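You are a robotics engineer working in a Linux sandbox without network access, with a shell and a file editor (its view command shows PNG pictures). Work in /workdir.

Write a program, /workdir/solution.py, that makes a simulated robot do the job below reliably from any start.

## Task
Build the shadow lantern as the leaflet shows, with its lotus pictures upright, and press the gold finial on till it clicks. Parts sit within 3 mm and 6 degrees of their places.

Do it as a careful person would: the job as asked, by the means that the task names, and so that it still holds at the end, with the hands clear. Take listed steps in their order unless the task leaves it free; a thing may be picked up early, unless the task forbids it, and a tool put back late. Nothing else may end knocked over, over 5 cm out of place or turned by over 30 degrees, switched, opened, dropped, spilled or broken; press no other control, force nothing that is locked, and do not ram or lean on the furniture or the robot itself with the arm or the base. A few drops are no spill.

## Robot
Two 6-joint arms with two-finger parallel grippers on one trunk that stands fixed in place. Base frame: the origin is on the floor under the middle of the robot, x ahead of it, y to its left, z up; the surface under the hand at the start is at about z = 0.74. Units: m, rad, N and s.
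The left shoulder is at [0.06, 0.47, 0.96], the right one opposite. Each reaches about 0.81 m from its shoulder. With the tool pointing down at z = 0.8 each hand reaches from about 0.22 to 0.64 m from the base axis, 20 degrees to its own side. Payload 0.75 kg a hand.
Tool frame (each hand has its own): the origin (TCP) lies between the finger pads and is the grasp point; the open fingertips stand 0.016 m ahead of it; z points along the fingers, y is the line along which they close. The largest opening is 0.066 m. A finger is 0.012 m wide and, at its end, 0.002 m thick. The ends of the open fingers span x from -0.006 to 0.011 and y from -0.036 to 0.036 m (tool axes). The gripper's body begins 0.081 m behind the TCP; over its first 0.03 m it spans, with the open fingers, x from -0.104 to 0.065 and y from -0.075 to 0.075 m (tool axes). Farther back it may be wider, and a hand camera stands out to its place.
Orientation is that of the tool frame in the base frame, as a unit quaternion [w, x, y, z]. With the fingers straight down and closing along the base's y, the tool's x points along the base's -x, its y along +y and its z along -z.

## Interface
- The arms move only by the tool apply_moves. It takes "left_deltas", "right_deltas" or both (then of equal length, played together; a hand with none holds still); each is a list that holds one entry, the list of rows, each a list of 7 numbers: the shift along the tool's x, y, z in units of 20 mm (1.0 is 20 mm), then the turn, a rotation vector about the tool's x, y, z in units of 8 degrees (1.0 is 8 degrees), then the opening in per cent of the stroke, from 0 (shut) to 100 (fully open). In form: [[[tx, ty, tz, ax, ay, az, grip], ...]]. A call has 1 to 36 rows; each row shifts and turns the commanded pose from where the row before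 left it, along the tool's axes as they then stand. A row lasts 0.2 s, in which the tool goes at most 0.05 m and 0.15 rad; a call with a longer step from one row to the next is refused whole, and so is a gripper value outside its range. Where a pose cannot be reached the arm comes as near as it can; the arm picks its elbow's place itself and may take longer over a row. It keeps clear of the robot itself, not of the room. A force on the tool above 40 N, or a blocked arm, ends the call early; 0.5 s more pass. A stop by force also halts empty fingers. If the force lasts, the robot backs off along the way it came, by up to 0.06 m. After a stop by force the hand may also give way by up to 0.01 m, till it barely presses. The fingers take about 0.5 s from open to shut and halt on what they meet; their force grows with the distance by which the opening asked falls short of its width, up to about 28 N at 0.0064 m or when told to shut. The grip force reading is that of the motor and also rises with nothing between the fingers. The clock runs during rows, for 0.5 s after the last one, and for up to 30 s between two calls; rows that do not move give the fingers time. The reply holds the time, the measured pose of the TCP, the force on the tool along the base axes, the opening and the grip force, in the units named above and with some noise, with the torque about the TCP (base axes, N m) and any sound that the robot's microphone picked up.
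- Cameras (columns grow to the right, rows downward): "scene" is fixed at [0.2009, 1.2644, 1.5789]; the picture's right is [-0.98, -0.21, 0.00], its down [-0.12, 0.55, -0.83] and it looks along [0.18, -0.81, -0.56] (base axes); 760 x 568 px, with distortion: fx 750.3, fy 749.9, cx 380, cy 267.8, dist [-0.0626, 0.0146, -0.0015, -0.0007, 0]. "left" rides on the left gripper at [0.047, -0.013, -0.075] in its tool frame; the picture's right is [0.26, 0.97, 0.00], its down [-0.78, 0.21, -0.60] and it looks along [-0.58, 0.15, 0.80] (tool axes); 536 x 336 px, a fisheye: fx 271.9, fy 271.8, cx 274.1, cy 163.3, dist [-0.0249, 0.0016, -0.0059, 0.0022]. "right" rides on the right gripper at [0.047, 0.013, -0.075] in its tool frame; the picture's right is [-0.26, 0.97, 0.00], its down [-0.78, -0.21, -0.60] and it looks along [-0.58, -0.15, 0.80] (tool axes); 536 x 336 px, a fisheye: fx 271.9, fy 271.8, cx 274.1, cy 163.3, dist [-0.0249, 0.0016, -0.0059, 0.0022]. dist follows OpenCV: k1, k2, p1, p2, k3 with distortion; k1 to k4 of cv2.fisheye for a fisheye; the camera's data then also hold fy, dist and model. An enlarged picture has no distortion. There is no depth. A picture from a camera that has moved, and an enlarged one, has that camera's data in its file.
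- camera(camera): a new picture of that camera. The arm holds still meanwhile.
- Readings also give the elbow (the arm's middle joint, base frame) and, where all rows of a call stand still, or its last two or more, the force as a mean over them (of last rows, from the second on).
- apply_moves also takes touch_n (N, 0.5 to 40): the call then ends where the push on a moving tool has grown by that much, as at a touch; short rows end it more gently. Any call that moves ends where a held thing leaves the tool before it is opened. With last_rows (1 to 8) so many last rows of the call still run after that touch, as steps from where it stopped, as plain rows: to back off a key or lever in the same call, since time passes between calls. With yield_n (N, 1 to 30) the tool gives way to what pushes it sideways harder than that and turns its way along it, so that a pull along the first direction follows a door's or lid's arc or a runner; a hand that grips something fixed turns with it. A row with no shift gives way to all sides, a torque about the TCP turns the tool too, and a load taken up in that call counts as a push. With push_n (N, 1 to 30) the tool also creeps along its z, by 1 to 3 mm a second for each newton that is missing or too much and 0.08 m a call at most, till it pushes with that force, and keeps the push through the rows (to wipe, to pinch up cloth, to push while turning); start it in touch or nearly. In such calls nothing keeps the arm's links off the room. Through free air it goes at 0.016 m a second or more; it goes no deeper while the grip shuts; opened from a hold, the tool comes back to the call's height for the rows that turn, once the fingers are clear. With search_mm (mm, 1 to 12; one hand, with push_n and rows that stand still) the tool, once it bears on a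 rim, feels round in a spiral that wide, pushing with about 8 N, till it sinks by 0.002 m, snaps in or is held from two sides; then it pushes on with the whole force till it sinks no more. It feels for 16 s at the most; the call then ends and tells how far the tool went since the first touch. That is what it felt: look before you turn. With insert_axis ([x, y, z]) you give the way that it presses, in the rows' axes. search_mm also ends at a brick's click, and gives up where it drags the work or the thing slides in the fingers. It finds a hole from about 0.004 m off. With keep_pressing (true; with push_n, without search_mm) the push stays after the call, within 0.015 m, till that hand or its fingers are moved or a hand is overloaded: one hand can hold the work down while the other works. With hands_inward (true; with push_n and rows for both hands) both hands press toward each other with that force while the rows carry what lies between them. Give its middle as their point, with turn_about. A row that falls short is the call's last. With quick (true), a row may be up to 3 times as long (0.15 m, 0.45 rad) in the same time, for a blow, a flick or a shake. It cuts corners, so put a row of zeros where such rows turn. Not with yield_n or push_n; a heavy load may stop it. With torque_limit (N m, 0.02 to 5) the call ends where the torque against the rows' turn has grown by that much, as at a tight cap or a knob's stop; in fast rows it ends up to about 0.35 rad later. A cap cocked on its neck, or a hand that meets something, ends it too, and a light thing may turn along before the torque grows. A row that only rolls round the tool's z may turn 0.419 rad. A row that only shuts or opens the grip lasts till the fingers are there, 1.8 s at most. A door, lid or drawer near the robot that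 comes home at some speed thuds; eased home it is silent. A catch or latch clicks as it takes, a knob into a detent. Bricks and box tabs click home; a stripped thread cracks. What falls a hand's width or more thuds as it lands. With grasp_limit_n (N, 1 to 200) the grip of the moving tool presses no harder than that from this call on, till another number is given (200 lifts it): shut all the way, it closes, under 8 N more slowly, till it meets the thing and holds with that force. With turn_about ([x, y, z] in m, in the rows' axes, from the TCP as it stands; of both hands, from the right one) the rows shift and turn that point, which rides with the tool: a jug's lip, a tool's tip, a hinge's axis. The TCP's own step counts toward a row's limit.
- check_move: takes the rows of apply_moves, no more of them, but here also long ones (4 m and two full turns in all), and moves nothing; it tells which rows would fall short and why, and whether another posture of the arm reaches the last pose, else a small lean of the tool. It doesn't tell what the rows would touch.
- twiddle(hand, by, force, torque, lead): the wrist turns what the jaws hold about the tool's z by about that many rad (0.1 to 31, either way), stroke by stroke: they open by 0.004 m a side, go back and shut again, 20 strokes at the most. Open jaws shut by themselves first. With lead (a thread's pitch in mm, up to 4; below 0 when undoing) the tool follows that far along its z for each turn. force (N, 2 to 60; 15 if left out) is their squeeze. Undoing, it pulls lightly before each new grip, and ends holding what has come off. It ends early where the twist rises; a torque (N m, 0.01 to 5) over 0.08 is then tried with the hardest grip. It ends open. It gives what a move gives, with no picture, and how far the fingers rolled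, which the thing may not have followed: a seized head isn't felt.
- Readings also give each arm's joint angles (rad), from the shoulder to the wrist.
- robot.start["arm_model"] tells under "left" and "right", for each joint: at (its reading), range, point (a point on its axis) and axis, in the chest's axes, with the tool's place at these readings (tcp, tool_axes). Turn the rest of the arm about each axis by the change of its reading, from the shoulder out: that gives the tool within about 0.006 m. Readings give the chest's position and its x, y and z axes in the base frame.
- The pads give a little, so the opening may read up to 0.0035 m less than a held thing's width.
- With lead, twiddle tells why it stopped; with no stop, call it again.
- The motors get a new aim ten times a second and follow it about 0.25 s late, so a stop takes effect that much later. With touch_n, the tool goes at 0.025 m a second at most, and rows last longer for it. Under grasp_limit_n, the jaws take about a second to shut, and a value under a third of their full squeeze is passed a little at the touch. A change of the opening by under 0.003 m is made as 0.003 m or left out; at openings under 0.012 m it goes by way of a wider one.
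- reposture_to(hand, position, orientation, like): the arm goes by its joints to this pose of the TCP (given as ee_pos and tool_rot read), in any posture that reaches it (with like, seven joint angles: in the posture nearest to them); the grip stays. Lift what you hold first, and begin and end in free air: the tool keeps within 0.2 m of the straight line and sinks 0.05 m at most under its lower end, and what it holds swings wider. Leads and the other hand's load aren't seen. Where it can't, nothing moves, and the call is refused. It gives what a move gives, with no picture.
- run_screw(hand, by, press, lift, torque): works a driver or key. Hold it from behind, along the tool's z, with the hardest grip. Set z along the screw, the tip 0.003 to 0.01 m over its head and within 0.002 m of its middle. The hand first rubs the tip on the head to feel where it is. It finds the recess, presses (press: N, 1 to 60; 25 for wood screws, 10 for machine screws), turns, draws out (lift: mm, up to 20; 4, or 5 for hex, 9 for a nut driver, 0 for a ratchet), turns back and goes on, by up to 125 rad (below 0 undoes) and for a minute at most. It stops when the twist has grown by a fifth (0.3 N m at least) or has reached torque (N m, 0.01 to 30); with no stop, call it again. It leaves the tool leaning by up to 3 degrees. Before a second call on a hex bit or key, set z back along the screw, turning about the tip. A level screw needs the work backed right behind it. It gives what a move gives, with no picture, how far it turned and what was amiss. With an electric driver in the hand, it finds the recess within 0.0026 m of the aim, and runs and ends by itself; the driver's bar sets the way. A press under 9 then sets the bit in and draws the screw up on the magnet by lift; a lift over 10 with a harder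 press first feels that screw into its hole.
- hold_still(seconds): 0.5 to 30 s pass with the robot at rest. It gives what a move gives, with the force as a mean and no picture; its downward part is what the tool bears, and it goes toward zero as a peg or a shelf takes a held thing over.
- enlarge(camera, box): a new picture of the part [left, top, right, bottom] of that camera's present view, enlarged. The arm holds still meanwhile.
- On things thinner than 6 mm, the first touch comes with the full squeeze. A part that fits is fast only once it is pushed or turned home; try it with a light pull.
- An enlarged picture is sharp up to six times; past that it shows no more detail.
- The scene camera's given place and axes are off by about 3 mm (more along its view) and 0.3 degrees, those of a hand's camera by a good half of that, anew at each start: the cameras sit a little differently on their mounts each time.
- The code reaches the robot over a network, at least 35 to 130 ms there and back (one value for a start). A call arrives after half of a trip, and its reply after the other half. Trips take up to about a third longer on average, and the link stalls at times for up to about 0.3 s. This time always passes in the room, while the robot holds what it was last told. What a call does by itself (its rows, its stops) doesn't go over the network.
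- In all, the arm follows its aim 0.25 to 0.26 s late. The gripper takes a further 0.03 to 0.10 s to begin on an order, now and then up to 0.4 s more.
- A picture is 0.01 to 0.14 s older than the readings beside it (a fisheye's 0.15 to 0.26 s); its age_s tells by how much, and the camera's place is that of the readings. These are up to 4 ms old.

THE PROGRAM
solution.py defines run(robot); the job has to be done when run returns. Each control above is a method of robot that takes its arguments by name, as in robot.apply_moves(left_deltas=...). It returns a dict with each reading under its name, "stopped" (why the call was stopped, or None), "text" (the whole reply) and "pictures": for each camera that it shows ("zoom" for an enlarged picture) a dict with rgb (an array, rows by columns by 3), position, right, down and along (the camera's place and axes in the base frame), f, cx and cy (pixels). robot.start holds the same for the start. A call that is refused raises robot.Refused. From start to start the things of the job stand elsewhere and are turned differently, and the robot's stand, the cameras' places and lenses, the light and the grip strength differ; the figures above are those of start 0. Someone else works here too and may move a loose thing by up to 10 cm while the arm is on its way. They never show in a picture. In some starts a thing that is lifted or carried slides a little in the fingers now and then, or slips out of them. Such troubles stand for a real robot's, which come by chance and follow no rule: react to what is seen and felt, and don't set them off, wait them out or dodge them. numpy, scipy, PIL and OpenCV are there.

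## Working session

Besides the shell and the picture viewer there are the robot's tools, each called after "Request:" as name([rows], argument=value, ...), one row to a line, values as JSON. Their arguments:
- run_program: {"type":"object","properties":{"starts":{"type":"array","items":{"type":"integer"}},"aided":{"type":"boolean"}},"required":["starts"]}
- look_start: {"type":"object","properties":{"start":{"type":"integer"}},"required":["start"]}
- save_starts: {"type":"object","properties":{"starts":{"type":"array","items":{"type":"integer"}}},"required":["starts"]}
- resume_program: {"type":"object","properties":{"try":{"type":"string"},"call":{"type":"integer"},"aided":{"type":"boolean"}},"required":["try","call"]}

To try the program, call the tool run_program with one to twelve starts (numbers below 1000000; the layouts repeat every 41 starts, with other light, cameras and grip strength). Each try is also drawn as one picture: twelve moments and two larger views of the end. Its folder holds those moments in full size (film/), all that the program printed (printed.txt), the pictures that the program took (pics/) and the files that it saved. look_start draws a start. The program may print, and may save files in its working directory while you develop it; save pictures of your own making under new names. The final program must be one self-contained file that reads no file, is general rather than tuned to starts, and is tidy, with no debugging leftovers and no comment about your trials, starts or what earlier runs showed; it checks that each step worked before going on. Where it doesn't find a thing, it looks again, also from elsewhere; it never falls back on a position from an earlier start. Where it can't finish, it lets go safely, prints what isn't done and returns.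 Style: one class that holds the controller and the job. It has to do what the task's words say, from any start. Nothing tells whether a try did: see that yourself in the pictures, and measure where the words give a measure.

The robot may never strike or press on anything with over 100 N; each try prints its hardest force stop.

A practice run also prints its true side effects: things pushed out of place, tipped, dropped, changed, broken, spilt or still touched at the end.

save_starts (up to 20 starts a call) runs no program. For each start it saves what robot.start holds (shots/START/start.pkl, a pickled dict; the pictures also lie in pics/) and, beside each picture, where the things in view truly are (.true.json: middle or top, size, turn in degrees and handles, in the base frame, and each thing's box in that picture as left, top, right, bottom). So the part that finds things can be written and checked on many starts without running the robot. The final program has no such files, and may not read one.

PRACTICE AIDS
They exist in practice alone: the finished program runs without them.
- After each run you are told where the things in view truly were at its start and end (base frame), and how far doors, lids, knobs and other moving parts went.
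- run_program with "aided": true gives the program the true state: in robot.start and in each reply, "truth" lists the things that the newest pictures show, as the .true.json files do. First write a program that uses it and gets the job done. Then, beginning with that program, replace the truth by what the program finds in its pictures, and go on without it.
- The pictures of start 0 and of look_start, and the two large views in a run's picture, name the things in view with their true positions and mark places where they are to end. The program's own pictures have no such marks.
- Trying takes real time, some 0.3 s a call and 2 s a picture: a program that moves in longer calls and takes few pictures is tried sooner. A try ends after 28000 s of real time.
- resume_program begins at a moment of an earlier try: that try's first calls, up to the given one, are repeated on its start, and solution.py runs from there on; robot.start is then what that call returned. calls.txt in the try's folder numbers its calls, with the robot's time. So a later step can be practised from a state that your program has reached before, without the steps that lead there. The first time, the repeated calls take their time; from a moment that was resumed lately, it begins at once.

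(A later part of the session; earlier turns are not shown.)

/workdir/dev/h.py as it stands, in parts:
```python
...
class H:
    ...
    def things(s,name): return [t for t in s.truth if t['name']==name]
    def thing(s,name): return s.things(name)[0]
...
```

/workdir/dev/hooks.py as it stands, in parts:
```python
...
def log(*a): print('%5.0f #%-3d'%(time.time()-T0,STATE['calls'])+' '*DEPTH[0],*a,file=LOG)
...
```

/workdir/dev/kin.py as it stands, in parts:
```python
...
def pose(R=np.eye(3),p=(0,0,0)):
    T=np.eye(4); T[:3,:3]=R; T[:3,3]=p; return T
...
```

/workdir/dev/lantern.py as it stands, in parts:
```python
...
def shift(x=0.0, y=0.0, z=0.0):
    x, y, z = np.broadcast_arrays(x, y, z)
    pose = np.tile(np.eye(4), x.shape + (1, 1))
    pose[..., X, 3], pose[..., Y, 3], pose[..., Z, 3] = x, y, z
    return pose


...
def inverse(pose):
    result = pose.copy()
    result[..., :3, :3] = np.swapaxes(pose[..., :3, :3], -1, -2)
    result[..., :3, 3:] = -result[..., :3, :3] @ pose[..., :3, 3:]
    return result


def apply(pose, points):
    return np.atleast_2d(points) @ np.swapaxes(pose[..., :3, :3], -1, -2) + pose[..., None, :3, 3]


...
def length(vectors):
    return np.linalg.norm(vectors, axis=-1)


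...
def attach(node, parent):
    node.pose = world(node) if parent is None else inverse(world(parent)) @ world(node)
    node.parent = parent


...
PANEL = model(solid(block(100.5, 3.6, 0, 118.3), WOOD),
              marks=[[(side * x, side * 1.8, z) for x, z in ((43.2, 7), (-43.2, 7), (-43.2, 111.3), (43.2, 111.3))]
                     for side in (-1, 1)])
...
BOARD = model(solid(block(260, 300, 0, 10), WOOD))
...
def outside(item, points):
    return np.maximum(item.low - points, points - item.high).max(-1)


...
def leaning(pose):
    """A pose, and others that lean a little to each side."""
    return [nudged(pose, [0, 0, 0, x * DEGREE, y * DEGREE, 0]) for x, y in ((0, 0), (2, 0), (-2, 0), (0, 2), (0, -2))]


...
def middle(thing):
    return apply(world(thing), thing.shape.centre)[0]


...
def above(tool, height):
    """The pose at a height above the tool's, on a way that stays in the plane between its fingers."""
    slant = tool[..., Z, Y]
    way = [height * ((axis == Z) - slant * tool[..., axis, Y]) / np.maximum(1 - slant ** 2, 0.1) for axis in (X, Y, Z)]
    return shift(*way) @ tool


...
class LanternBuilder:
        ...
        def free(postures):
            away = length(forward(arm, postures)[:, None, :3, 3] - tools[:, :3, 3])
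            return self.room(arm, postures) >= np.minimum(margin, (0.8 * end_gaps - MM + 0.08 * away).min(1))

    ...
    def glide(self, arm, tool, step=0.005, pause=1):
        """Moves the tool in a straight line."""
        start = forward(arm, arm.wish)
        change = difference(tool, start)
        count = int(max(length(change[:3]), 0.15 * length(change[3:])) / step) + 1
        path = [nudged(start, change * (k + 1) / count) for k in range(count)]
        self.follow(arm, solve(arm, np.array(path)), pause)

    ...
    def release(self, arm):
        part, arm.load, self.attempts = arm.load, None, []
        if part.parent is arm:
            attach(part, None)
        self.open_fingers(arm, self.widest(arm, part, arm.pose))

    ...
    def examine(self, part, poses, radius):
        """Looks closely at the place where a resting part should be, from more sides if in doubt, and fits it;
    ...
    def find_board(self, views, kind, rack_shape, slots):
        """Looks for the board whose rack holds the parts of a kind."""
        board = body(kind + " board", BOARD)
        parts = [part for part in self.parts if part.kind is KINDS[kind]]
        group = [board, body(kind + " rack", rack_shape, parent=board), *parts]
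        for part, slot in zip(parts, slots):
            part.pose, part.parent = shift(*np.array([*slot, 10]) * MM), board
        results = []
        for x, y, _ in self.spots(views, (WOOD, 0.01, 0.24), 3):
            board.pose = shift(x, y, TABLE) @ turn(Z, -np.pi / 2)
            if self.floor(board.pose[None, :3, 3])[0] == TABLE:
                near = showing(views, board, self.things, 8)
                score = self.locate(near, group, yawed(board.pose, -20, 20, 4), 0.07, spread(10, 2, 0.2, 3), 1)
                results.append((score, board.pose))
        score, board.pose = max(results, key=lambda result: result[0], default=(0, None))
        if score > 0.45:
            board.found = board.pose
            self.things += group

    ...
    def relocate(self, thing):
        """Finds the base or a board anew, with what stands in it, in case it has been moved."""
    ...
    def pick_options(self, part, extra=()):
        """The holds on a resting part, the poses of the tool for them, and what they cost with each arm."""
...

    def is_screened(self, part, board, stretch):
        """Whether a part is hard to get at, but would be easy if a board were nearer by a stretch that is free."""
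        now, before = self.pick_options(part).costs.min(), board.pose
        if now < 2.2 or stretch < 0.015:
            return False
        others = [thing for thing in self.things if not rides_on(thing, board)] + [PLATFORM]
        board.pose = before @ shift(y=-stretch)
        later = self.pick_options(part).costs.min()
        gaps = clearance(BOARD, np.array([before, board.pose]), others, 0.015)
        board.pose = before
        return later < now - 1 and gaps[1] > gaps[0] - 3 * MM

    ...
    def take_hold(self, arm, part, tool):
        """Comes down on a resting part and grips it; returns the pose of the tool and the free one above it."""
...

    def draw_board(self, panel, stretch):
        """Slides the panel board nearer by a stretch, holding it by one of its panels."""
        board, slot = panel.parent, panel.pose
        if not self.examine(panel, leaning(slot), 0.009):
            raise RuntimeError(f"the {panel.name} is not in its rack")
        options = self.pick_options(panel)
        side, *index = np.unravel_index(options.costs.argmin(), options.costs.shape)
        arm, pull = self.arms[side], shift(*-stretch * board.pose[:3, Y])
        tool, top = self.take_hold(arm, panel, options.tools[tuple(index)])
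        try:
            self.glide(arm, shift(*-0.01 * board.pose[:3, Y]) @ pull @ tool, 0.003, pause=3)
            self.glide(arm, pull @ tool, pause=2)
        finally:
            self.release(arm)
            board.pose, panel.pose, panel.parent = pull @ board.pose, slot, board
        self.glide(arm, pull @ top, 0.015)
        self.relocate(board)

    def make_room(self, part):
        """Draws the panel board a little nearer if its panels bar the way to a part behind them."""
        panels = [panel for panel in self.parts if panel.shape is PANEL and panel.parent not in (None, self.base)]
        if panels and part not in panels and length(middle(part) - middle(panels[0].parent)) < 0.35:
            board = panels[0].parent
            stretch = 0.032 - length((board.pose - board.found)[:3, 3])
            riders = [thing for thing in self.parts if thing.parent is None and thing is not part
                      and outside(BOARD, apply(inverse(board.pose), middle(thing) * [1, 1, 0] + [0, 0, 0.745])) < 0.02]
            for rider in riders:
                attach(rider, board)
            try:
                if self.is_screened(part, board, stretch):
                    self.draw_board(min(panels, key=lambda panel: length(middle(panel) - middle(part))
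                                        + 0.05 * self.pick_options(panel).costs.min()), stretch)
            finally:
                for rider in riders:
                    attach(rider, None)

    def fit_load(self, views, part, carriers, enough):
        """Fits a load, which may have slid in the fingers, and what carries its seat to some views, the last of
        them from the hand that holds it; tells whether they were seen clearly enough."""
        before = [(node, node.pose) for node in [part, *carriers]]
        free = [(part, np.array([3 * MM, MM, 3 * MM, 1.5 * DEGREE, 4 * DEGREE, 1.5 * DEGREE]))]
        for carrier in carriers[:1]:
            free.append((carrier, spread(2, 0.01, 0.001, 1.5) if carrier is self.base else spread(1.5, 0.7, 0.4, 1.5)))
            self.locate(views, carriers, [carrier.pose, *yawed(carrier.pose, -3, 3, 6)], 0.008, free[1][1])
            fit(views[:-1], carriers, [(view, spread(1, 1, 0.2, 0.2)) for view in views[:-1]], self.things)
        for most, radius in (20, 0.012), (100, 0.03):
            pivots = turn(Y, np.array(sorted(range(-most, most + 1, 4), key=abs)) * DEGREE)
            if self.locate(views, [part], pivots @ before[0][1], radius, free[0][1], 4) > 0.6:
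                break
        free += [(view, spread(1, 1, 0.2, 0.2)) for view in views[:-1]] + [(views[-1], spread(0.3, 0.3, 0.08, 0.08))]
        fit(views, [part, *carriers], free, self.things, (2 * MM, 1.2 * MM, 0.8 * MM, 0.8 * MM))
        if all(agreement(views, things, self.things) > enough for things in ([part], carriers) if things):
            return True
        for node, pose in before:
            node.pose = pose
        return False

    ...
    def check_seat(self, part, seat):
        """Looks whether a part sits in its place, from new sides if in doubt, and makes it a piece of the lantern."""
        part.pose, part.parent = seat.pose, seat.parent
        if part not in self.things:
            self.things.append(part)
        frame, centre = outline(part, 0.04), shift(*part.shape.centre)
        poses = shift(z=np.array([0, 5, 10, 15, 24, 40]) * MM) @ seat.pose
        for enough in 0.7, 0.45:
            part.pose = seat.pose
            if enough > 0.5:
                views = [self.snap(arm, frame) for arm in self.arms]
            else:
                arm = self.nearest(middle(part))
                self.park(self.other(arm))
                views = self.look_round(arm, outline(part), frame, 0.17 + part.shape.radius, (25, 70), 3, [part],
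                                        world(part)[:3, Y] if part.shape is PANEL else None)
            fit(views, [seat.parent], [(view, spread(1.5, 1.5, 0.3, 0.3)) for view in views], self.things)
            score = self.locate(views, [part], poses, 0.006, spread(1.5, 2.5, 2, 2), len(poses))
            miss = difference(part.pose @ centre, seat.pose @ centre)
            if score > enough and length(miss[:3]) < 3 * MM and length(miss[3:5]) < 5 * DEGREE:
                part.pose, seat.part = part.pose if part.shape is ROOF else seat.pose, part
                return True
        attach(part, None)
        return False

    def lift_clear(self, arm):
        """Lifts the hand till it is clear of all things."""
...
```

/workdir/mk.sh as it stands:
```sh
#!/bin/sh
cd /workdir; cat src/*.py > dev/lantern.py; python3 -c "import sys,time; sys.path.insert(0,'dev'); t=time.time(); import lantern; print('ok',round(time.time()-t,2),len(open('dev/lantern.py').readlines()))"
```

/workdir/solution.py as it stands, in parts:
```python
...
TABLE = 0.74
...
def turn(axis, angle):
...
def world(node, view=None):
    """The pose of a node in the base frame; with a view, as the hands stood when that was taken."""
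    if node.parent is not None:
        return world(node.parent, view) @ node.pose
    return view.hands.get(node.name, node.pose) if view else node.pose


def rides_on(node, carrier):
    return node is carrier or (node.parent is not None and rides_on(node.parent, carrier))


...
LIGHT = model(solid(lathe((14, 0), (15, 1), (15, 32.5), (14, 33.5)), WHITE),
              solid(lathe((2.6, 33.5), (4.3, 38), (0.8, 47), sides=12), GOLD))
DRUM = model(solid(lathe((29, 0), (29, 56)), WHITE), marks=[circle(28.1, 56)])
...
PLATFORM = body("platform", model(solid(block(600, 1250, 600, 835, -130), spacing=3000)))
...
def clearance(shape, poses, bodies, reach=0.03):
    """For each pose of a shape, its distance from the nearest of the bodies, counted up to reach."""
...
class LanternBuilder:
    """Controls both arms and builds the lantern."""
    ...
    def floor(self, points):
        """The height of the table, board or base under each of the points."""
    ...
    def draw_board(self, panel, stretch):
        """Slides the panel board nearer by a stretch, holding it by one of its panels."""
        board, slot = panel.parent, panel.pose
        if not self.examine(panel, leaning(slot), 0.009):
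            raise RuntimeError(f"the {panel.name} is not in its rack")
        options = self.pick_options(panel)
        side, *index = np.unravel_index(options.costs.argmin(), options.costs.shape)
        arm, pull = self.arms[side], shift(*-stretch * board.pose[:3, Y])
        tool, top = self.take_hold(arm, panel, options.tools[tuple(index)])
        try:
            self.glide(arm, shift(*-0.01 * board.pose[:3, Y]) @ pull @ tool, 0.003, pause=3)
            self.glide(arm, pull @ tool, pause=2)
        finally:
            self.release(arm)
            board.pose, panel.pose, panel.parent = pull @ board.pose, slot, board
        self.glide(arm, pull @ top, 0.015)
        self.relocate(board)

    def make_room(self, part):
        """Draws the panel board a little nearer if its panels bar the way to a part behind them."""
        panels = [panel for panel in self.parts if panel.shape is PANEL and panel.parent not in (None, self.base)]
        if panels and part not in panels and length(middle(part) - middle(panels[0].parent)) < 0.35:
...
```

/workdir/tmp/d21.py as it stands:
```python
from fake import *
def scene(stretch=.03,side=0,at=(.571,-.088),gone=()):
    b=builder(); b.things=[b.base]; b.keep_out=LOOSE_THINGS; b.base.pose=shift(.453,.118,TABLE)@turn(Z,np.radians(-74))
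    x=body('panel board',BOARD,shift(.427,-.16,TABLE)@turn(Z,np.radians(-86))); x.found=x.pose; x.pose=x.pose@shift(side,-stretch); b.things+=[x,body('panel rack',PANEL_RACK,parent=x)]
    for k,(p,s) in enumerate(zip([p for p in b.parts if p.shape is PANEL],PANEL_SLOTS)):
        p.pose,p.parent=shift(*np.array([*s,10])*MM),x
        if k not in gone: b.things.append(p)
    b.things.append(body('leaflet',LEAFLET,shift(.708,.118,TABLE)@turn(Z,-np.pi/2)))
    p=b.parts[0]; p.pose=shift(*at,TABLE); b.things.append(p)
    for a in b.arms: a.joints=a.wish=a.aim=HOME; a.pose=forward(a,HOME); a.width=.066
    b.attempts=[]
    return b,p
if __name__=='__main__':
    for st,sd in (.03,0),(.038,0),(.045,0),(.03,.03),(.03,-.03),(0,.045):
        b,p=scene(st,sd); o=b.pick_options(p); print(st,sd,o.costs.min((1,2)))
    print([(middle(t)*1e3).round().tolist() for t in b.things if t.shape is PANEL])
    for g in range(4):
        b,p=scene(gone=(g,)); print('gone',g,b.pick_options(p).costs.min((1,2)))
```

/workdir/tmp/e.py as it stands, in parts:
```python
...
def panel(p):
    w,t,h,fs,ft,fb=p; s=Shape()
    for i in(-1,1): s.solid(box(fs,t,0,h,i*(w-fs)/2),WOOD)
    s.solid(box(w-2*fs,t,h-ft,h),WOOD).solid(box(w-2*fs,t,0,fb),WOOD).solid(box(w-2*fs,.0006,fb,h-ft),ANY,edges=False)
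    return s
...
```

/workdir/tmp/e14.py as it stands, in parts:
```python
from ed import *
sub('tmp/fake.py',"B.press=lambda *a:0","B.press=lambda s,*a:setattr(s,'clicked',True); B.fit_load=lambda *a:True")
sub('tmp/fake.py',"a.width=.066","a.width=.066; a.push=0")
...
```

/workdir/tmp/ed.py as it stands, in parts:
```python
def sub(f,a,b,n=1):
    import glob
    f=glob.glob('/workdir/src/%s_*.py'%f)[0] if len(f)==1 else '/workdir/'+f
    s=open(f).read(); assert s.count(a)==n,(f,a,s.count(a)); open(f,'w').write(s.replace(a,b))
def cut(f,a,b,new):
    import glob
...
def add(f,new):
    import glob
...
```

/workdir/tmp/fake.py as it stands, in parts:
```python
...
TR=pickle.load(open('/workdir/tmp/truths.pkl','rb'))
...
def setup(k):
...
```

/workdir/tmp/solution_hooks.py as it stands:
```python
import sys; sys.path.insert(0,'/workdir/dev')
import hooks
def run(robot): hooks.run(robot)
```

```bash
cd /workdir/tmp; cat > e35.py <<'E'
from ed import *
sub('g','''        """Looks whether a part sits in its place, from new sides if in doubt, and makes it a piece of the lantern."""
''','''        """Looks whether a part sits in its place and makes it a piece of the lantern. It is looked at from new sides
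        if in doubt, and always if it is a panel, whose height cannot be told from above."""
''')
sub('g','''        for enough in 0.7, 0.45:
            part.pose = seat.pose
            if enough > 0.5:
''','''        for at_a_glance, enough in [(False, 0.55)] if part.shape is PANEL else [(True, 0.7), (False, 0.45)]:
            part.pose = seat.pose
            if at_a_glance:
''')
cut('g','''    def draw_board(self, panel, stretch):''','''    def fit_load(''','''    def draw_board(self, panel, stretch):
        """Slides the panel board nearer by a stretch, or away if that is negative, holding it by one of its panels."""
        board, slot = panel.parent, panel.pose
        if not self.examine(panel, leaning(slot), 0.009):
            raise RuntimeError(f"the {panel.name} is not in its rack")
        options = self.pick_options(panel)
        side, *index = np.unravel_index(options.costs.argmin(), options.costs.shape)
        arm, start, nearer = self.arms[side], board.pose, -board.pose[:3, Y]
        pull, play = shift(*stretch * nearer), shift(*np.copysign(0.01, stretch) * nearer)
        tool, top = self.take_hold(arm, panel, options.tools[tuple(index)])
        try:
            self.glide(arm, play @ pull @ tool, 0.003, pause=3)
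            self.glide(arm, pull @ tool, pause=2)
        finally:
            self.release(arm)
            board.pose, panel.pose, panel.parent = pull @ start, slot, board
            self.lift_clear(arm)
            self.relocate(board)
            board.drawn += (board.pose - start)[:3, 3] @ nearer

    def make_room(self, part):
        """Draws the panel board nearer if its panels bar the way to a part behind them. If it has had to come far,
        it is slid back before they are used."""
        panels = [panel for panel in self.parts if panel.shape is PANEL and panel.parent not in (None, self.base)]
        if not panels or length(middle(part) - middle(panels[0].parent)) > 0.4:
            return
        board = panels[0].parent
        riders = [thing for thing in self.parts if thing.parent is None and thing is not part
                  and outside(BOARD, apply(inverse(board.pose), middle(thing) * [1, 1, 0] + [0, 0, 0.745])) < 0.02]
        for rider in riders:
            attach(rider, board)
        try:
            if part in panels:
                goals = [0.015] * int(board.drawn > 0.042)
            else:
                goals = [goal for goal, bearable in ((0.032, 2.2), (0.065, 6))
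                         if self.is_screened(part, board, goal - board.drawn, bearable)]
            if goals:
                self.draw_board(min(panels, key=lambda panel: length(middle(panel) - middle(part))
                                    + 0.05 * self.pick_options(panel).costs.min()), goals[0] - board.drawn)
        finally:
            for rider in riders:
                attach(rider, None)

''')
sub('f','''    def is_screened(self, part, board, stretch):
        """Whether a part is hard to get at, but would be easy if a board were nearer by a stretch that is free."""
''','''    def is_screened(self, part, board, stretch, bearable):
        """Whether it costs more than is bearable to get at a part, but much less if a board were nearer by a stretch
        that is free."""
''')
sub('f','if now < 2.2 or stretch','if now < bearable or stretch')
sub('e','board.found = board.pose','board.found, board.drawn = board.pose, 0.0')
E
cat ed.py; python3 e35.py; cd ..; ./mk.sh; awk 'length>120' dev/lantern.py; grep -n "def room" -A10 dev/lantern.py | cut -d- -f2-;  grep -n "def release" -A14 dev/lantern.py | cut -d- -f2-
```

```text
def sub(f,a,b,n=1):
    import glob
    f=glob.glob('/workdir/src/%s_*.py'%f)[0] if len(f)==1 else '/workdir/'+f
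    s=open(f).read(); assert s.count(a)==n,(f,a,s.count(a)); open(f,'w').write(s.replace(a,b))
def cut(f,a,b,new):
    import glob
    f=glob.glob('/workdir/src/%s_*.py'%f)[0] if len(f)==1 else '/workdir/'+f
    s=open(f).read(); assert s.count(a)==1,(f,a,s.count(a)); i=s.index(a); j=len(s) if b is None else s.index(b,i+1); open(f,'w').write(s[:i]+new+s[j:])
def add(f,new):
    import glob
    open(glob.glob('/workdir/src/%s_*.py'%f)[0],'a').write(new)
ok 0.41 1871
866:    def room(self, arm, postures):
        """For each posture, the distance of the arm and its load from everything else."""
        upper, fore, tool = links(arm, postures)
        other = self.other(arm)
        other_arm = [link for joints in [other.joints, *other.reserved] for link in self.bodies(other, joints)]
        obstacles = self.keep_out + self.obstacles(arm) + other_arm
        hand = self.bodies(arm)[2].shape
        gaps = [clearance(hand, tool, obstacles), clearance(FOREARM, fore, obstacles),
                clearance(UPPER_ARM, upper, other_arm), leeway(arm, hand, postures) + 0.01]
        if arm.load:
            gaps.append(clearance(arm.load.shape, tool @ arm.load.pose, obstacles))
1044:    def release(self, arm):
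        part, arm.load, self.attempts = arm.load, None, []
        if part.parent is arm:
            attach(part, None)
        self.open_fingers(arm, self.widest(arm, part, arm.pose))

    # Looking.

    def enlarge(self, arm, left, top, size):
        picture = self.robot.enlarge(camera=arm.name, box=[left, top, left + size, top + size])["pictures"]["zoom"]
        width = round(arm.width / MM)
        blockers = [body("fingers", fingers(width, width), arm.pose), PLATFORM, *self.bodies(self.other(arm))]
        hands = {hand.name: hand.pose for hand in self.arms}
        return make_view(arm.name, picture, arm.gains, arm.pose @ arm.mount, blockers, hands)
```

```bash
cd /workdir/tmp; cat > e36.py <<'E'
from ed import *
sub('g','''        arm, start, nearer = self.arms[side], board.pose, -board.pose[:3, Y]
''','''        arm, nearer = self.arms[side], -board.pose[:3, Y]
''')
sub('g','''            board.pose, panel.pose, panel.parent = pull @ start, slot, board
            self.lift_clear(arm)
            self.relocate(board)
            board.drawn += (board.pose - start)[:3, 3] @ nearer
''','''            board.pose, panel.pose, panel.parent = pull @ board.pose, slot, board
            board.drawn += stretch
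        expected = board.pose
        self.glide(arm, pull @ top, 0.015)
        self.relocate(board)
        board.drawn += (board.pose - expected)[:3, 3] @ nearer
''')
sub('g','middle(panels[0].parent)) > 0.4:','middle(panels[0].parent)) > 0.35:')
sub('tmp/fake.py','x.found=x.pose','x.found=x.pose; x.drawn=0.0')
sub('tmp/d21.py','x.found=x.pose;','x.found=x.pose; x.drawn=stretch;')
E
python3 e36.py; cd ..; ./mk.sh; cat >> dev/hooks.py <<'E'

# forced wedges (start//41 in 25,26): each panel's first insertion aims one edge beside its groove; forced long board draw
if _start//41 in (25,26):
    WEDGED=set(); _place2=L.LanternBuilder.place; _settle=L.LanternBuilder.settle; _lower=L.LanternBuilder.lower; SKEW=[None]
    def skewed(arm,tool): return tool if SKEW[0] is None else SKEW[0]@tool
    def place2(self,arm,way):
        part=arm.load
        if part.shape is L.PANEL and part.name not in WEDGED:
            WEDGED.add(part.name); rng=np.random.default_rng([_start,len(WEDGED)]); e=rng.choice([-.05,.05]); off=rng.choice([-1,1])*rng.uniform(2.2,3.6)
            P=world(way.seat)@L.shift(x=e); SKEW[0]=P@L.turn(2,off/100)@L.inverse(P); log('SKEW',part.name,e,'%.1f'%off)
        try: return _place2(self,arm,way)
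        finally: SKEW[0]=None
    def settle2(self,arm,tool,*a): return _settle(self,arm,skewed(arm,tool),*a)
    def lower2(self,arm,tool,step):
        r=_lower(self,arm,skewed(arm,tool),step)
        if not r or step>.01: SKEW[0]=None
        return r
    L.LanternBuilder.place=place2; L.LanternBuilder.settle=settle2; L.LanternBuilder.lower=lower2
    _scr=L.LanternBuilder.is_screened
    def scr(self,part,board,stretch,bearable):
        if part.shape is L.DRUM and stretch>.015 and bearable>3:
            others=[t for t in self.things if not L.rides_on(t,board)]+[L.PLATFORM]
            g=L.clearance(L.BOARD,np.array([board.pose,board.pose@L.shift(y=-stretch)]),others,.015)
            if g[1]>g[0]-.003 and L.length((L.middle(part)-L.middle(board))[:2])>.0 and self.floor(L.middle(part)[None])[0]==L.TABLE: log('FORCED DRAW'); return True
        return _scr(self,part,board,stretch,bearable)
    L.LanternBuilder.is_screened=scr
_check=L.LanternBuilder.check_seat; _locate=L.LanternBuilder.locate
def locate2(self,views,things,poses,radius,slack,tries=2):
    if things[0].shape is L.PANEL and radius==.006 and views:
        out=[]
        for p in poses: out.append(round(float(_locate.__wrapped__(self,views,things,[p],.002,slack,0)),2))
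        log('HEIGHTS',out)
    return _locate(self,views,things,poses,radius,slack,tries)
L.LanternBuilder.locate=locate2
E
cp tmp/solution_hooks.py solution.py; cd tmp; OMP_NUM_THREADS=1 python3 t2.py 15 18 3 | cut -c1-200; python3 - <<'E'
from fake import *
for k in TR:
    b=setup(k); bs=[t for t in b.things if t.name=='panel board']
    if not bs: continue
    board=bs[0]; d=[p for p in b.parts if p.shape is DRUM][0]
    others=[t for t in b.things if not rides_on(t,board) and t.shape is not LIGHT and not(t in b.parts and b.floor(middle(t)[None])[0]>TABLE)]+[PLATFORM]
    g=clearance(BOARD,np.array([board.pose,board.pose@shift(y=-.065)]),others,.015)
    if g[1]>g[0]-.003: print(k,b.floor(middle(d)[None])[0]==TABLE,end='; ')
E
```

```text
ok 0.41 1873
15 ok 532s cpu10| tea l R5.0 R4.4 | draw DT9 | tea l Rt6.1 Rt5.0 
18 ok 531s cpu10| draw DT9 | tea l Rt4.0 Rt3.4 
3 ok 500s cpu12
6 False; 8 True; 9 True; 10 False; 13 True; 15 False; 16 False; 17 True; 18 False; 24 False; 26 True; 29 True; 
```

Request:
run_program(starts=[1033,1034,1038,1042,1051,1054,1039,1043,1041,1060], aided=true)

```text
start 1033: the program ran to its end; ended at 2235 s after 1043 calls; force stops 0; side effects: none; picture: runs/061_start1033/film.png
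truly, at the start (base frame, m): lantern base middle [0.452, 0.006, 0.799], turned -102.0 degrees; lantern post middle [0.475, 0.427, 0.827], turned -91.0 degrees; lantern post middle [0.474, 0.367, 0.827], turned -91.0 degrees; lantern post middle [0.473, 0.307, 0.827], turned -91.0 degrees; lantern post middle [0.472, 0.247, 0.827], turned -91.0 degrees; lantern roof middle [0.324, 0.483, 0.775], turned -40.0 degrees; lotus panel middle [0.443, -0.174, 0.809], turned -90.0 degrees; lotus panel middle [0.443, -0.306, 0.809], turned -90.0 degrees; lotus panel middle [0.513, -0.174, 0.809], turned -90.0 degrees; lotus panel middle [0.513, -0.306, 0.809], turned -90.0 degrees; battery tea light middle [0.595, -0.307, 0.764], turned 83.0 degrees; battery tea light middle [0.354, -0.402, 0.764], turned 4.0 degrees; shadow drum middle [0.288, -0.099, 0.776], turned -133.0 degrees; lantern finial middle [0.361, 0.132, 0.751], turned -110.0 degrees; lantern panel board middle [0.4, -0.24, 0.753], turned -90.0 degrees; lantern post board middle [0.369, 0.338, 0.753], turned -91.0 degrees
truly, at the end (base frame, m): lantern base middle [0.456, 0.013, 0.799], turned -107.0 degrees; lantern post middle [0.524, 0.05, 0.825], turned -16.0 degrees; lantern post middle [0.493, -0.055, 0.825], turned -16.0 degrees; lantern post middle [0.388, -0.024, 0.825], turned -108.0 degrees; lantern post middle [0.419, 0.082, 0.825], turned -106.0 degrees; lantern roof middle [0.456, 0.014, 0.914], turned 164.0 degrees; lotus panel middle [0.471, 0.066, 0.827], turned -17.0 degrees; lotus panel middle [0.509, -0.002, 0.827], turned -106.0 degrees; lotus panel middle [0.404, 0.029, 0.827], turned -106.0 degrees; lotus panel middle [0.441, -0.039, 0.827], turned 164.0 degrees; battery tea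 light middle [0.449, -0.012, 0.771], turned -54.0 degrees; shadow drum middle [0.456, 0.014, 0.834], turned 137.0 degrees; lantern finial middle [0.456, 0.014, 0.949], turned 137.0 degrees; lantern post board middle [0.369, 0.338, 0.753], turned -91.0 degrees
Trying again, since the drum 1 has been moved.
Trying again, since the panel 1 was not seen clearly.
Trying again, since the panel 4 does not go into its place.
The lantern is built.

start 1034: the program ran to its end; ended at 1890 s after 877 calls; force stops 0; side effects: none; picture: runs/061_start1034/film.png
truly, at the start (base frame, m): lantern base middle [0.511, 0.105, 0.799], turned -90.0 degrees; lantern post middle [0.548, 0.451, 0.827], turned -93.0 degrees; lantern post middle [0.545, 0.392, 0.827], turned -93.0 degrees; lantern post middle [0.542, 0.332, 0.827], turned -93.0 degrees; lantern post middle [0.539, 0.272, 0.827], turned -93.0 degrees; lantern roof middle [0.392, 0.513, 0.775], turned -176.0 degrees; lotus panel middle [0.493, -0.124, 0.809], turned -90.0 degrees; lotus panel middle [0.493, -0.256, 0.809], turned -90.0 degrees; lotus panel middle [0.563, -0.124, 0.809], turned -90.0 degrees; lotus panel middle [0.563, -0.256, 0.809], turned -90.0 degrees; battery tea light middle [0.522, -0.032, 0.764], turned 49.0 degrees; battery tea light middle [0.51, -0.368, 0.764], turned -77.0 degrees; shadow drum middle [0.318, 0.095, 0.768], turned 65.0 degrees; lantern finial middle [0.438, 0.275, 0.761], turned 67.0 degrees; cake box leaflet middle [0.38, -0.751, 0.873], turned 0.0 degrees; lantern post board middle [0.439, 0.367, 0.753], turned -93.0 degrees
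truly, at the end (base frame, m): lantern base middle [0.511, 0.106, 0.799], turned -89.0 degrees; lantern post middle [0.567, 0.051, 0.825], turned 1.0 degrees; lantern post middle [0.565, 0.161, 0.825], turned 1.0 degrees; lantern post middle [0.457, 0.05, 0.825], turned -179.0 degrees; lantern post middle [0.455, 0.16, 0.825], turned -88.0 degrees; lantern roof middle [0.511, 0.106, 0.914], turned 91.0 degrees; lotus panel middle [0.511, 0.16, 0.827], turned 0.0 degrees; lotus panel middle [0.566, 0.106, 0.827], turned -90.0 degrees; lotus panel middle [0.457, 0.105, 0.827], turned -89.0 degrees; lotus panel middle [0.512, 0.051, 0.827], turned -179.0 degrees; battery tea light middle [0.512, 0.079, 0.771], turned -154.0 degrees; shadow drum middle [0.511, 0.106, 0.834], turned 111.0 degrees; lantern finial middle [0.511, 0.106, 0.949], turned -161.0 degrees; cake box leaflet middle [0.38, -0.751, 0.873], turned 0.0 degrees; lantern post board middle [0.439, 0.367, 0.753], turned -93.0 degrees
The lantern is built.

start 1038: the program ran to its end; ended at 1974 s after 927 calls; force stops 0; side effects: none; picture: runs/061_start1038/film.png
truly, at the start (base frame, m): lantern base middle [0.493, 0.073, 0.799], turned -99.0 degrees; lantern post middle [0.524, 0.445, 0.827], turned -87.0 degrees; lantern post middle [0.526, 0.385, 0.827], turned -87.0 degrees; lantern post middle [0.529, 0.325, 0.827], turned -87.0 degrees; lantern post middle [0.532, 0.265, 0.827], turned -87.0 degrees; lantern roof middle [0.416, 0.444, 0.776], turned -83.0 degrees; lotus panel middle [0.485, -0.107, 0.809], turned -86.0 degrees; lotus panel middle [0.494, -0.239, 0.809], turned -86.0 degrees; lotus panel middle [0.555, -0.103, 0.809], turned -86.0 degrees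; lotus panel middle [0.564, -0.234, 0.809], turned -86.0 degrees; battery tea light middle [0.321, -0.024, 0.755], turned -175.0 degrees; battery tea light middle [0.316, -0.335, 0.764], turned 165.0 degrees; shadow drum middle [0.308, 0.05, 0.768], turned 90.0 degrees; lantern finial middle [0.305, 0.231, 0.761], turned 136.0 degrees; lantern panel board middle [0.447, -0.176, 0.753], turned -86.0 degrees; lantern post board middle [0.423, 0.35, 0.753], turned -87.0 degrees
truly, at the end (base frame, m): lantern base middle [0.493, 0.072, 0.799], turned -100.0 degrees; lantern post middle [0.538, 0.008, 0.825], turned -10.0 degrees; lantern post middle [0.556, 0.117, 0.825], turned -10.0 degrees; lantern post middle [0.43, 0.027, 0.825], turned -100.0 degrees; lantern post middle [0.448, 0.135, 0.825], turned -99.0 degrees; lantern roof middle [0.493, 0.072, 0.915], turned 171.0 degrees; lotus panel middle [0.547, 0.062, 0.827], turned -100.0 degrees; lotus panel middle [0.439, 0.081, 0.827], turned -100.0 degrees; lotus panel middle [0.484, 0.018, 0.827], turned 171.0 degrees; battery tea light middle [0.498, 0.099, 0.771], turned -33.0 degrees; battery tea light middle [0.489, 0.046, 0.771], turned -54.0 degrees; shadow drum middle [0.492, 0.072, 0.834], turned 107.0 degrees; lantern finial middle [0.493, 0.072, 0.949], turned 171.0 degrees; lantern post board middle [0.423, 0.35, 0.753], turned -87.0 degrees; cake box leaflet middle [0.38, -0.751, 0.873], turned 0.0 degrees
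The lantern is built.

start 1042: the program ran to its end; ended at 2038 s after 991 calls; force stops 0; side effects: none; picture: runs/061_start1042/film.png
truly, at the start (base frame, m): lantern base middle [0.447, -0.043, 0.799], turned -67.0 degrees; lantern post middle [0.494, 0.316, 0.827], turned -87.0 degrees; lantern post middle [0.497, 0.256, 0.827], turned -87.0 degrees; lantern post middle [0.501, 0.196, 0.827], turned -87.0 degrees; lantern post middle [0.504, 0.136, 0.827], turned -87.0 degrees; lantern roof middle [0.333, 0.369, 0.775], turned 68.0 degrees; lotus panel middle [0.449, -0.258, 0.809], turned -93.0 degrees; lotus panel middle [0.443, -0.389, 0.809], turned -93.0 degrees; lotus panel middle [0.519, -0.261, 0.809], turned -93.0 degrees; lotus panel middle [0.513, -0.392, 0.809], turned -93.0 degrees; battery tea light middle [0.414, -0.388, 0.773], turned -6.0 degrees; battery tea light middle [0.592, -0.41, 0.755], turned -91.0 degrees; shadow drum middle [0.281, -0.177, 0.775], turned -72.0 degrees; lantern finial middle [0.243, -0.016, 0.751], turned 152.0 degrees; lantern panel board middle [0.403, -0.322, 0.753], turned -93.0 degrees
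truly, at the end (base frame, m): lantern base middle [0.445, -0.045, 0.799], turned -66.0 degrees; lantern post middle [0.518, -0.072, 0.825], turned -65.0 degrees; lantern post middle [0.473, 0.028, 0.825], turned -156.0 degrees; lantern post middle [0.372, -0.017, 0.825], turned -156.0 degrees; lantern post middle [0.417, -0.118, 0.825], turned 114.0 degrees; lantern roof middle [0.445, -0.045, 0.914], turned -65.0 degrees; lotus panel middle [0.423, 0.005, 0.827], turned -156.0 degrees; lotus panel middle [0.395, -0.067, 0.827], turned -66.0 degrees; lotus panel middle [0.468, -0.095, 0.827], turned -156.0 degrees; lantern finial middle [0.445, -0.045, 0.949], turned -128.0 degrees; lantern panel board middle [0.389, -0.321, 0.753], turned -90.0 degrees
Trying again, since there is no way to bring the drum 1 to its place.
Trying again, since there is no way to bring the drum 1 to its place.
The lantern is built.

start 1051: the program ran to its end; ended at 2369 s after 1069 calls; force stops 0; side effects: none; picture: runs/061_start1051/film.png
truly, at the start (base frame, m): lantern base middle [0.48, 0.18, 0.799], turned -90.0 degrees; lantern post middle [0.557, 0.498, 0.827], turned -99.0 degrees; lantern post middle [0.548, 0.439, 0.827], turned -99.0 degrees; lantern post middle [0.539, 0.379, 0.827], turned -99.0 degrees; lantern post middle [0.53, 0.32, 0.827], turned -99.0 degrees; lantern roof middle [0.412, 0.586, 0.775], turned 116.0 degrees; lotus panel middle [0.477, -0.018, 0.809], turned -90.0 degrees; lotus panel middle [0.477, -0.15, 0.809], turned -90.0 degrees; lotus panel middle [0.547, -0.017, 0.809], turned -90.0 degrees; lotus panel middle [0.547, -0.149, 0.809], turned -90.0 degrees; battery tea light middle [0.391, -0.251,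 0.755], turned -176.0 degrees; battery tea light middle [0.298, -0.162, 0.773], turned 77.0 degrees; shadow drum middle [0.337, 0.167, 0.768], turned 58.0 degrees; lantern finial middle [0.293, 0.319, 0.761], turned -85.0 degrees; lantern panel board middle [0.434, -0.084, 0.753], turned -90.0 degrees; lantern post board middle [0.44, 0.425, 0.753], turned -99.0 degrees
truly, at the end (base frame, m): lantern base middle [0.479, 0.182, 0.799], turned -91.0 degrees; lantern post middle [0.425, 0.238, 0.825], turned -90.0 degrees; lantern post middle [0.535, 0.237, 0.825], turned -90.0 degrees; lantern post middle [0.533, 0.126, 0.825], turned -90.0 degrees; lantern post middle [0.423, 0.128, 0.825], turned -91.0 degrees; lantern roof middle [0.479, 0.181, 0.914], turned 0.0 degrees; lotus panel middle [0.48, 0.237, 0.827], turned 0.0 degrees; lotus panel middle [0.534, 0.181, 0.827], turned -90.0 degrees; lotus panel middle [0.424, 0.182, 0.827], turned -91.0 degrees; lotus panel middle [0.479, 0.127, 0.827], turned 0.0 degrees; shadow drum middle [0.48, 0.182, 0.834], turned 74.0 degrees; lantern finial middle [0.479, 0.181, 0.949], turned -166.0 degrees; cake box leaflet middle [0.38, -0.651, 0.873], turned 0.0 degrees; lantern post board middle [0.44, 0.425, 0.753], turned -99.0 degrees
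Trying again, since the panel 1 does not go into its place.
The lantern is built.

start 1054: the program ran to its end; ended at 1864 s after 874 calls; force stops 0; side effects: none; picture: runs/061_start1054/film.png
truly, at the start (base frame, m): lantern base middle [0.424, -0.016, 0.799], turned -89.0 degrees; lantern post middle [0.483, 0.319, 0.827], turned -85.0 degrees; lantern post middle [0.488, 0.259, 0.827], turned -85.0 degrees; lantern post middle [0.493, 0.199, 0.827], turned -85.0 degrees; lantern post middle [0.498, 0.139, 0.827], turned -85.0 degrees; lantern roof middle [0.378, 0.361, 0.775], turned -85.0 degrees; lotus panel middle [0.443, -0.224, 0.809], turned -90.0 degrees; lotus panel middle [0.443, -0.356, 0.809], turned -90.0 degrees; lotus panel middle [0.513, -0.224, 0.809], turned -90.0 degrees; lotus panel middle [0.513, -0.356, 0.809], turned -90.0 degrees; battery tea light middle [0.256, -0.133, 0.764], turned 136.0 degrees; battery tea light middle [0.297, -0.218, 0.773], turned -109.0 degrees; shadow drum middle [0.258, -0.467, 0.768], turned 135.0 degrees; lantern finial middle [0.344, 0.222, 0.761], turned 36.0 degrees; lantern panel board middle [0.4, -0.29, 0.753], turned -90.0 degrees; lantern post board middle [0.386, 0.221, 0.753], turned -85.0 degrees
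truly, at the end (base frame, m): lantern base middle [0.408, -0.019, 0.799], turned -91.0 degrees; lantern post middle [0.464, 0.035, 0.825], turned -1.0 degrees; lantern post middle [0.462, -0.075, 0.825], turned 179.0 degrees; lantern post middle [0.354, 0.036, 0.826], turned 179.0 degrees; lantern post middle [0.352, -0.073, 0.826], turned 179.0 degrees; lantern roof middle [0.407, -0.019, 0.915], turned 179.0 degrees; lotus panel middle [0.409, 0.036, 0.827], turned 180.0 degrees; lotus panel middle [0.463, -0.02, 0.827], turned -91.0 degrees; lotus panel middle [0.407, -0.074, 0.827], turned 179.0 degrees; lotus panel middle [0.353, -0.019, 0.827], turned -91.0 degrees; lantern finial middle [0.407, -0.019, 0.949], turned 167.0 degrees
Trying again, since the panel 2 was not seen clearly.
The lantern is built.

start 1039: the program ran to its end; ended at 3678 s after 1716 calls; force stops 0; side effects: none; picture: runs/061_start1039/film.png
truly, at the start (base frame, m): lantern base middle [0.408, 0.057, 0.799], turned -88.0 degrees; lantern post middle [0.444, 0.391, 0.827], turned -93.0 degrees; lantern post middle [0.441, 0.331, 0.827], turned -93.0 degrees; lantern post middle [0.438, 0.271, 0.827], turned -93.0 degrees; lantern post middle [0.436, 0.211, 0.827], turned -93.0 degrees; lantern roof middle [0.294, 0.446, 0.776], turned -41.0 degrees; lotus panel middle [0.394, -0.172, 0.809], turned -96.0 degrees; lotus panel middle [0.38, -0.304, 0.809], turned -96.0 degrees; lotus panel middle [0.464, -0.18, 0.809], turned -96.0 degrees; lotus panel middle [0.449, -0.311, 0.809], turned -96.0 degrees; battery tea light middle [0.221, 0.026, 0.764], turned -30.0 degrees; battery tea light middle [0.223, -0.37, 0.764], turned -20.0 degrees;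 shadow drum middle [0.22, -0.141, 0.778], turned -25.0 degrees; lantern finial middle [0.202, -0.055, 0.751], turned -149.0 degrees; lantern panel board middle [0.344, -0.233, 0.753], turned -96.0 degrees; lantern post board middle [0.335, 0.306, 0.753], turned -93.0 degrees
truly, at the end (base frame, m): lantern base middle [0.404, 0.041, 0.799], turned -86.0 degrees; lantern post middle [0.526, -0.006, 0.797], turned -86.0 degrees; lantern post middle [0.353, -0.017, 0.825], turned -176.0 degrees; lantern post middle [0.455, 0.1, 0.825], turned -86.0 degrees; lantern post middle [0.345, 0.092, 0.825], turned -176.0 degrees; lantern roof middle [0.294, 0.446, 0.776], turned -41.0 degrees; lotus panel middle [0.394, -0.172, 0.809], turned -96.0 degrees; lotus panel middle [0.264, -0.18, 0.809], turned 0.0 degrees; lotus panel middle [0.464, -0.18, 0.809], turned -96.0 degrees; lotus panel middle [0.449, -0.311, 0.809], turned -96.0 degrees; battery tea light middle [0.402, 0.068, 0.772], turned 63.0 degrees; battery tea light middle [0.406, 0.015, 0.772], turned -68.0 degrees; shadow drum middle [0.403, 0.041, 0.834], turned -145.0 degrees; lantern finial middle [0.262, 0.261, 0.761], turned 120.0 degrees; lantern post board middle [0.335, 0.306, 0.753], turned -93.0 degrees
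Trying again, since the panel 3 was not seen clearly.
Trying again, since the panel 3 does not go into its place.
Trying again, since the right hand does not come to rest on its target.
Trying again, since the panel 3 does not go into its place.
Trying again, since the panel 3 does not go into its place.
Trying again, since the panel 3 does not go into its place.
Giving up, since the panel 3 could not be put in its place.
Not in place: panel, panel, panel, panel, roof, finial.

start 1043: the program ran to its end; ended at 1986 s after 936 calls; force stops 0; side effects: none; picture: runs/061_start1043/film.png
truly, at the start (base frame, m): lantern base middle [0.453, 0.118, 0.799], turned -74.0 degrees; lantern post middle [0.547, 0.499, 0.827], turned -89.0 degrees; lantern post middle [0.547, 0.439, 0.827], turned -89.0 degrees; lantern post middle [0.548, 0.379, 0.827], turned -89.0 degrees; lantern post middle [0.549, 0.319, 0.827], turned -89.0 degrees; lantern roof middle [0.401, 0.392, 0.776], turned 170.0 degrees; lotus panel middle [0.466, -0.092, 0.809], turned -86.0 degrees; lotus panel middle [0.475, -0.223, 0.809], turned -86.0 degrees; lotus panel middle [0.536, -0.087, 0.809], turned -86.0 degrees; lotus panel middle [0.544, -0.219, 0.809], turned -86.0 degrees; battery tea light middle [0.32, 0.023, 0.764], turned -112.0 degrees; battery tea light middle [0.628, -0.113, 0.764], turned -4.0 degrees; shadow drum middle [0.352, -0.24, 0.778], turned 91.0 degrees; lantern finial middle [0.495, 0.556, 0.751], turned 148.0 degrees; lantern panel board middle [0.427, -0.16, 0.753], turned -86.0 degrees; lantern post board middle [0.443, 0.407, 0.753], turned -89.0 degrees
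truly, at the end (base frame, m): lantern base middle [0.45, 0.12, 0.799], turned -73.0 degrees; lantern post middle [0.519, 0.084, 0.826], turned -73.0 degrees; lantern post middle [0.414, 0.052, 0.826], turned -163.0 degrees; lantern post middle [0.486, 0.189, 0.825], turned -163.0 degrees; lantern post middle [0.381, 0.157, 0.825], turned -163.0 degrees; lantern roof middle [0.45, 0.121, 0.915], turned 107.0 degrees; lotus panel middle [0.397, 0.105, 0.827], turned -73.0 degrees; lotus panel middle [0.467, 0.068, 0.827], turned -163.0 degrees; lantern finial middle [0.45, 0.121, 0.949], turned -168.0 degrees; cake box leaflet middle [0.38, -0.701, 0.873], turned 0.0 degrees; lantern post board middle [0.443, 0.407, 0.753], turned -89.0 degrees
Trying again, since the left hand has met something.
The lantern is built.

start 1041: the program ran to its end; ended at 1780 s after 818 calls; force stops 0; side effects: none; picture: runs/061_start1041/film.png
truly, at the start (base frame, m): lantern base middle [0.551, 0.057, 0.799], turned -76.0 degrees; lantern post middle [0.585, 0.402, 0.827], turned -93.0 degrees; lantern post middle [0.582, 0.342, 0.827], turned -93.0 degrees; lantern post middle [0.578, 0.283, 0.827], turned -93.0 degrees; lantern post middle [0.574, 0.223, 0.827], turned -93.0 degrees; lantern roof middle [0.461, 0.425, 0.776], turned 108.0 degrees; lotus panel middle [0.52, -0.145, 0.809], turned -88.0 degrees; lotus panel middle [0.525, -0.276, 0.809], turned -88.0 degrees; lotus panel middle [0.59, -0.142, 0.809], turned -88.0 degrees; lotus panel middle [0.595, -0.274, 0.809], turned -88.0 degrees; battery tea light middle [0.33, -0.044, 0.755], turned 8.0 degrees; battery tea light middle [0.416, 0.02, 0.764], turned 155.0 degrees;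 shadow drum middle [0.403, -0.085, 0.778], turned 98.0 degrees; lantern finial middle [0.378, 0.207, 0.761], turned -149.0 degrees; cake box leaflet middle [0.43, -0.751, 0.873], turned 0.0 degrees; red cake box left front ear middle [0.326, -0.929, 0.741], turned to -0.0 degrees (shut 90.0, open 0.0)
truly, at the end (base frame, m): lantern base middle [0.552, 0.057, 0.799], turned -76.0 degrees; lantern post middle [0.618, 0.017, 0.825], turned -76.0 degrees; lantern post middle [0.511, -0.01, 0.825], turned -76.0 degrees; lantern post middle [0.592, 0.123, 0.825], turned 14.0 degrees; lantern post middle [0.485, 0.097, 0.825], turned -166.0 degrees; lantern roof middle [0.553, 0.057, 0.914], turned -166.0 degrees; lotus panel middle [0.565, 0.004, 0.827], turned -166.0 degrees; lotus panel middle [0.498, 0.043, 0.827], turned -76.0 degrees; lantern finial middle [0.553, 0.057, 0.949], turned 165.0 degrees
truly, parts that move: red cake box left front ear turns from 90 (shut) to 0 (open) degrees: -0 at the start, -0 to -0 on the way, -0 at the end
Trying again, since there is no way to bring the panel 3 to its place.
Trying again, since the finial 1 was not seen clearly.
The lantern is built.

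start 1060: the program ran to its end; ended at 1989 s after 929 calls; force stops 0; side effects: none; picture: runs/061_start1060/film.png
truly, at the start (base frame, m): lantern base middle [0.498, 0.04, 0.799], turned -94.0 degrees; lantern post middle [0.557, 0.379, 0.827], turned -95.0 degrees; lantern post middle [0.552, 0.319, 0.827], turned -95.0 degrees; lantern post middle [0.547, 0.259, 0.827], turned -95.0 degrees; lantern post middle [0.542, 0.199, 0.827], turned -95.0 degrees; lantern roof middle [0.444, 0.462, 0.774], turned 170.0 degrees; lotus panel middle [0.484, -0.169, 0.809], turned -90.0 degrees; lotus panel middle [0.484, -0.301, 0.809], turned -90.0 degrees; lotus panel middle [0.554, -0.169, 0.809], turned -90.0 degrees; lotus panel middle [0.554, -0.301, 0.809], turned -90.0 degrees; battery tea light middle [0.359, -0.413, 0.764], turned -2.0 degrees; battery tea light middle [0.293, -0.245, 0.773], turned 124.0 degrees; shadow drum middle [0.413, -0.171, 0.778], turned 58.0 degrees; lantern finial middle [0.368, -0.013, 0.751], turned 138.0 degrees; lantern panel board middle [0.441, -0.235, 0.753], turned -90.0 degrees; lantern post board middle [0.445, 0.298, 0.753], turned -95.0 degrees
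truly, at the end (base frame, m): lantern base middle [0.496, 0.038, 0.799], turned -93.0 degrees; lantern post middle [0.548, -0.02, 0.825], turned -3.0 degrees; lantern post middle [0.554, 0.089, 0.825], turned -3.0 degrees; lantern post middle [0.438, -0.014, 0.825], turned 177.0 degrees; lantern post middle [0.444, 0.096, 0.825], turned -93.0 degrees; lantern roof middle [0.496, 0.037, 0.914], turned -3.0 degrees; lotus panel middle [0.493, -0.017, 0.827], turned 177.0 degrees; lotus panel middle [0.55, 0.034, 0.827], turned -93.0 degrees; lotus panel middle [0.442, 0.04, 0.827], turned -93.0 degrees; battery tea light middle [0.493, 0.011, 0.771], turned -106.0 degrees; battery tea light middle [0.497, 0.065, 0.771], turned 49.0 degrees; shadow drum middle [0.496, 0.038, 0.834], turned 143.0 degrees; lantern finial middle [0.496, 0.037, 0.949], turned 127.0 degrees
The lantern is built.
```

```bash
cd /workdir; cp backup/057/solution.py solution.py; ls runs | tail -3
```

```text
061_start1051
061_start1054
061_start1060
```

```bash
cd /workdir; cmp solution.py backup/057/solution.py && echo restored
for d in runs/061_*; do echo "== ${d#runs/061_start}"; grep -h "HEIGHTS\|check_seat panel\|FORCED\|MOVED lantern panel" $d/log.txt | sed -E 's/^ *[0-9]+ //; s/ +/ /g; s/check_seat panel . panel ->//; s/mine-true.*//; s/HEIGHTS//; s/MOVED lantern panel board.*//; s/TRUEREL\[.* ([0-9.]+) *\]/z\1/; s/0\./\./g; s/,//g' | grep -v '^#[0-9]* *$' | sed -E 's/^#[0-9]+ (True|False)/\1/' | tr '\n' ' '; echo; done | cut -c1-420
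```

```text
restored
== 1033
#187 FORCED DRAW #525  [.63 .46 .17 .17 .09 .07] #525  True z87.  #658  [.76 .38 .35 .3 .2 .13] #658  True z87.  #829  [.57 .42 .1 .29 .04 .07] #829  True z87.  #889  [.34 .22 .36 .77 .25 .15] #889  False z101.  #946  [.82 .28 .17 .25 .13 .1] #946  True z87.  
== 1034
#187 FORCED DRAW #546  [.81 .5 .28 .24 .14 .12] #546  True z87.  #600  [.79 .37 .23 .22 .07 .05] #600  True z87.  #657  [.68 .4 .35 .37 .16 .13] #657  True z87.  #717  [.21 .21 .21 .72 .3 .17] #717  False z103.  #774  [.92 .23 .23 .31 .14 .13] #774  True z87.  
== 1038
#207 FORCED DRAW #541  [.7 .5 .23 .21 .17 .16] #541  True z87.  #596  [.6 .21 .25 .26 .12 .09] #596  True z87.  #653  [.53 .35 .26 .21 .11 .11] #653  False z87.  #713  [.68 .49 .25 .29 .18 .21] #713  True z87.  #767  [.01 .07 .24 .24 .87 .08] #767  False z11.  #824  [.82 .42 .28 .27 .11 .08] #824  True z87.  
== 1039
#728  [.12 .18 .58 .27 .21 .1] #728  False z96.  #833  [.15 .16 .5 .26 .25 .1] #833  False z96.  #1084  [.15 .2 .4 .22 .19 .1] #1084  False z95.  #1229  [.16 .15 .41 .33 .15 .1] #1229  False z95.  #1408  [.13 .18 .86 .29 .18 .09] #1408  False z95.  
== 1041
#464  [.68 .39 .17 .17 .09 .11] #464  False z87.  #483  [.65 .37 .14 .18 .1 .14] #483  True z87.  #559  [.95 .35 .33 .37 .21 .17] #559  True z87.  #616  [.66 .33 .39 .37 .19 .12] #616  True z87.  #693  [.57 .35 .22 .2 .07 .04] #693  True z87.  
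== 1042
#310 FORCED DRAW #678  [.85 .52 .18 .22 .15 .14] #678  True z87.  #773  [.67 .45 .32 .29 .09 .09] #773  True z87.  #835  [.78 .59 .33 .36 .22 .21] #835  True z87.  #892  [.9 .38 .31 .3 .14 .12] #892  True z87.  
== 1043
#530  [.53 .13 .17 .21 .08 .04] #530  True z87.  #634  [.58 .31 .08 .13 .05 .04] #634  True z87.  #689  [.61 .28 .21 .18 .1 .04] #689  True z87.  #790  [.69 .42 .3 .25 .12 .08] #790  True z87.  
== 1051
#211 FORCED DRAW #548  [.8 .41 .2 .21 .07 .04] #548  True z87.  #676  [.69 .4 .24 .26 .18 .19] #676  True z87.  #838  [.67 .42 .22 .19 .16 .05] #838  True z87.  #960  [.81 .25 .22 .21 .08 .07] #960  True z87.  
== 1054
#178 FORCED DRAW #519  [.82 .4 .21 .22 .09 .09] #519  True z87.  #575  [.73 .36 .3 .26 .07 .06] #575  True z87.  #667  [.66 .35 .24 .3 .15 .11] #667  True z87.  #779  [.89 .3 .27 .31 .13 .12] #779  True z87.  
== 1060
#471  [.87 .27 .24 .3 .13 .13] #471  True z87.  #543  [.08 .19 .14 .26 .22 .08] #543  False z102.  #603  [.77 .41 .25 .32 .15 .12] #603  True z87.  #675  [.69 .38 .23 .26 .11 .15] #675  False z87.  #739  [.78 .41 .25 .33 .11 .14] #739  True z87.  #824  [.84 .41 .23 .32 .17 .12] #824  True z87.  
```

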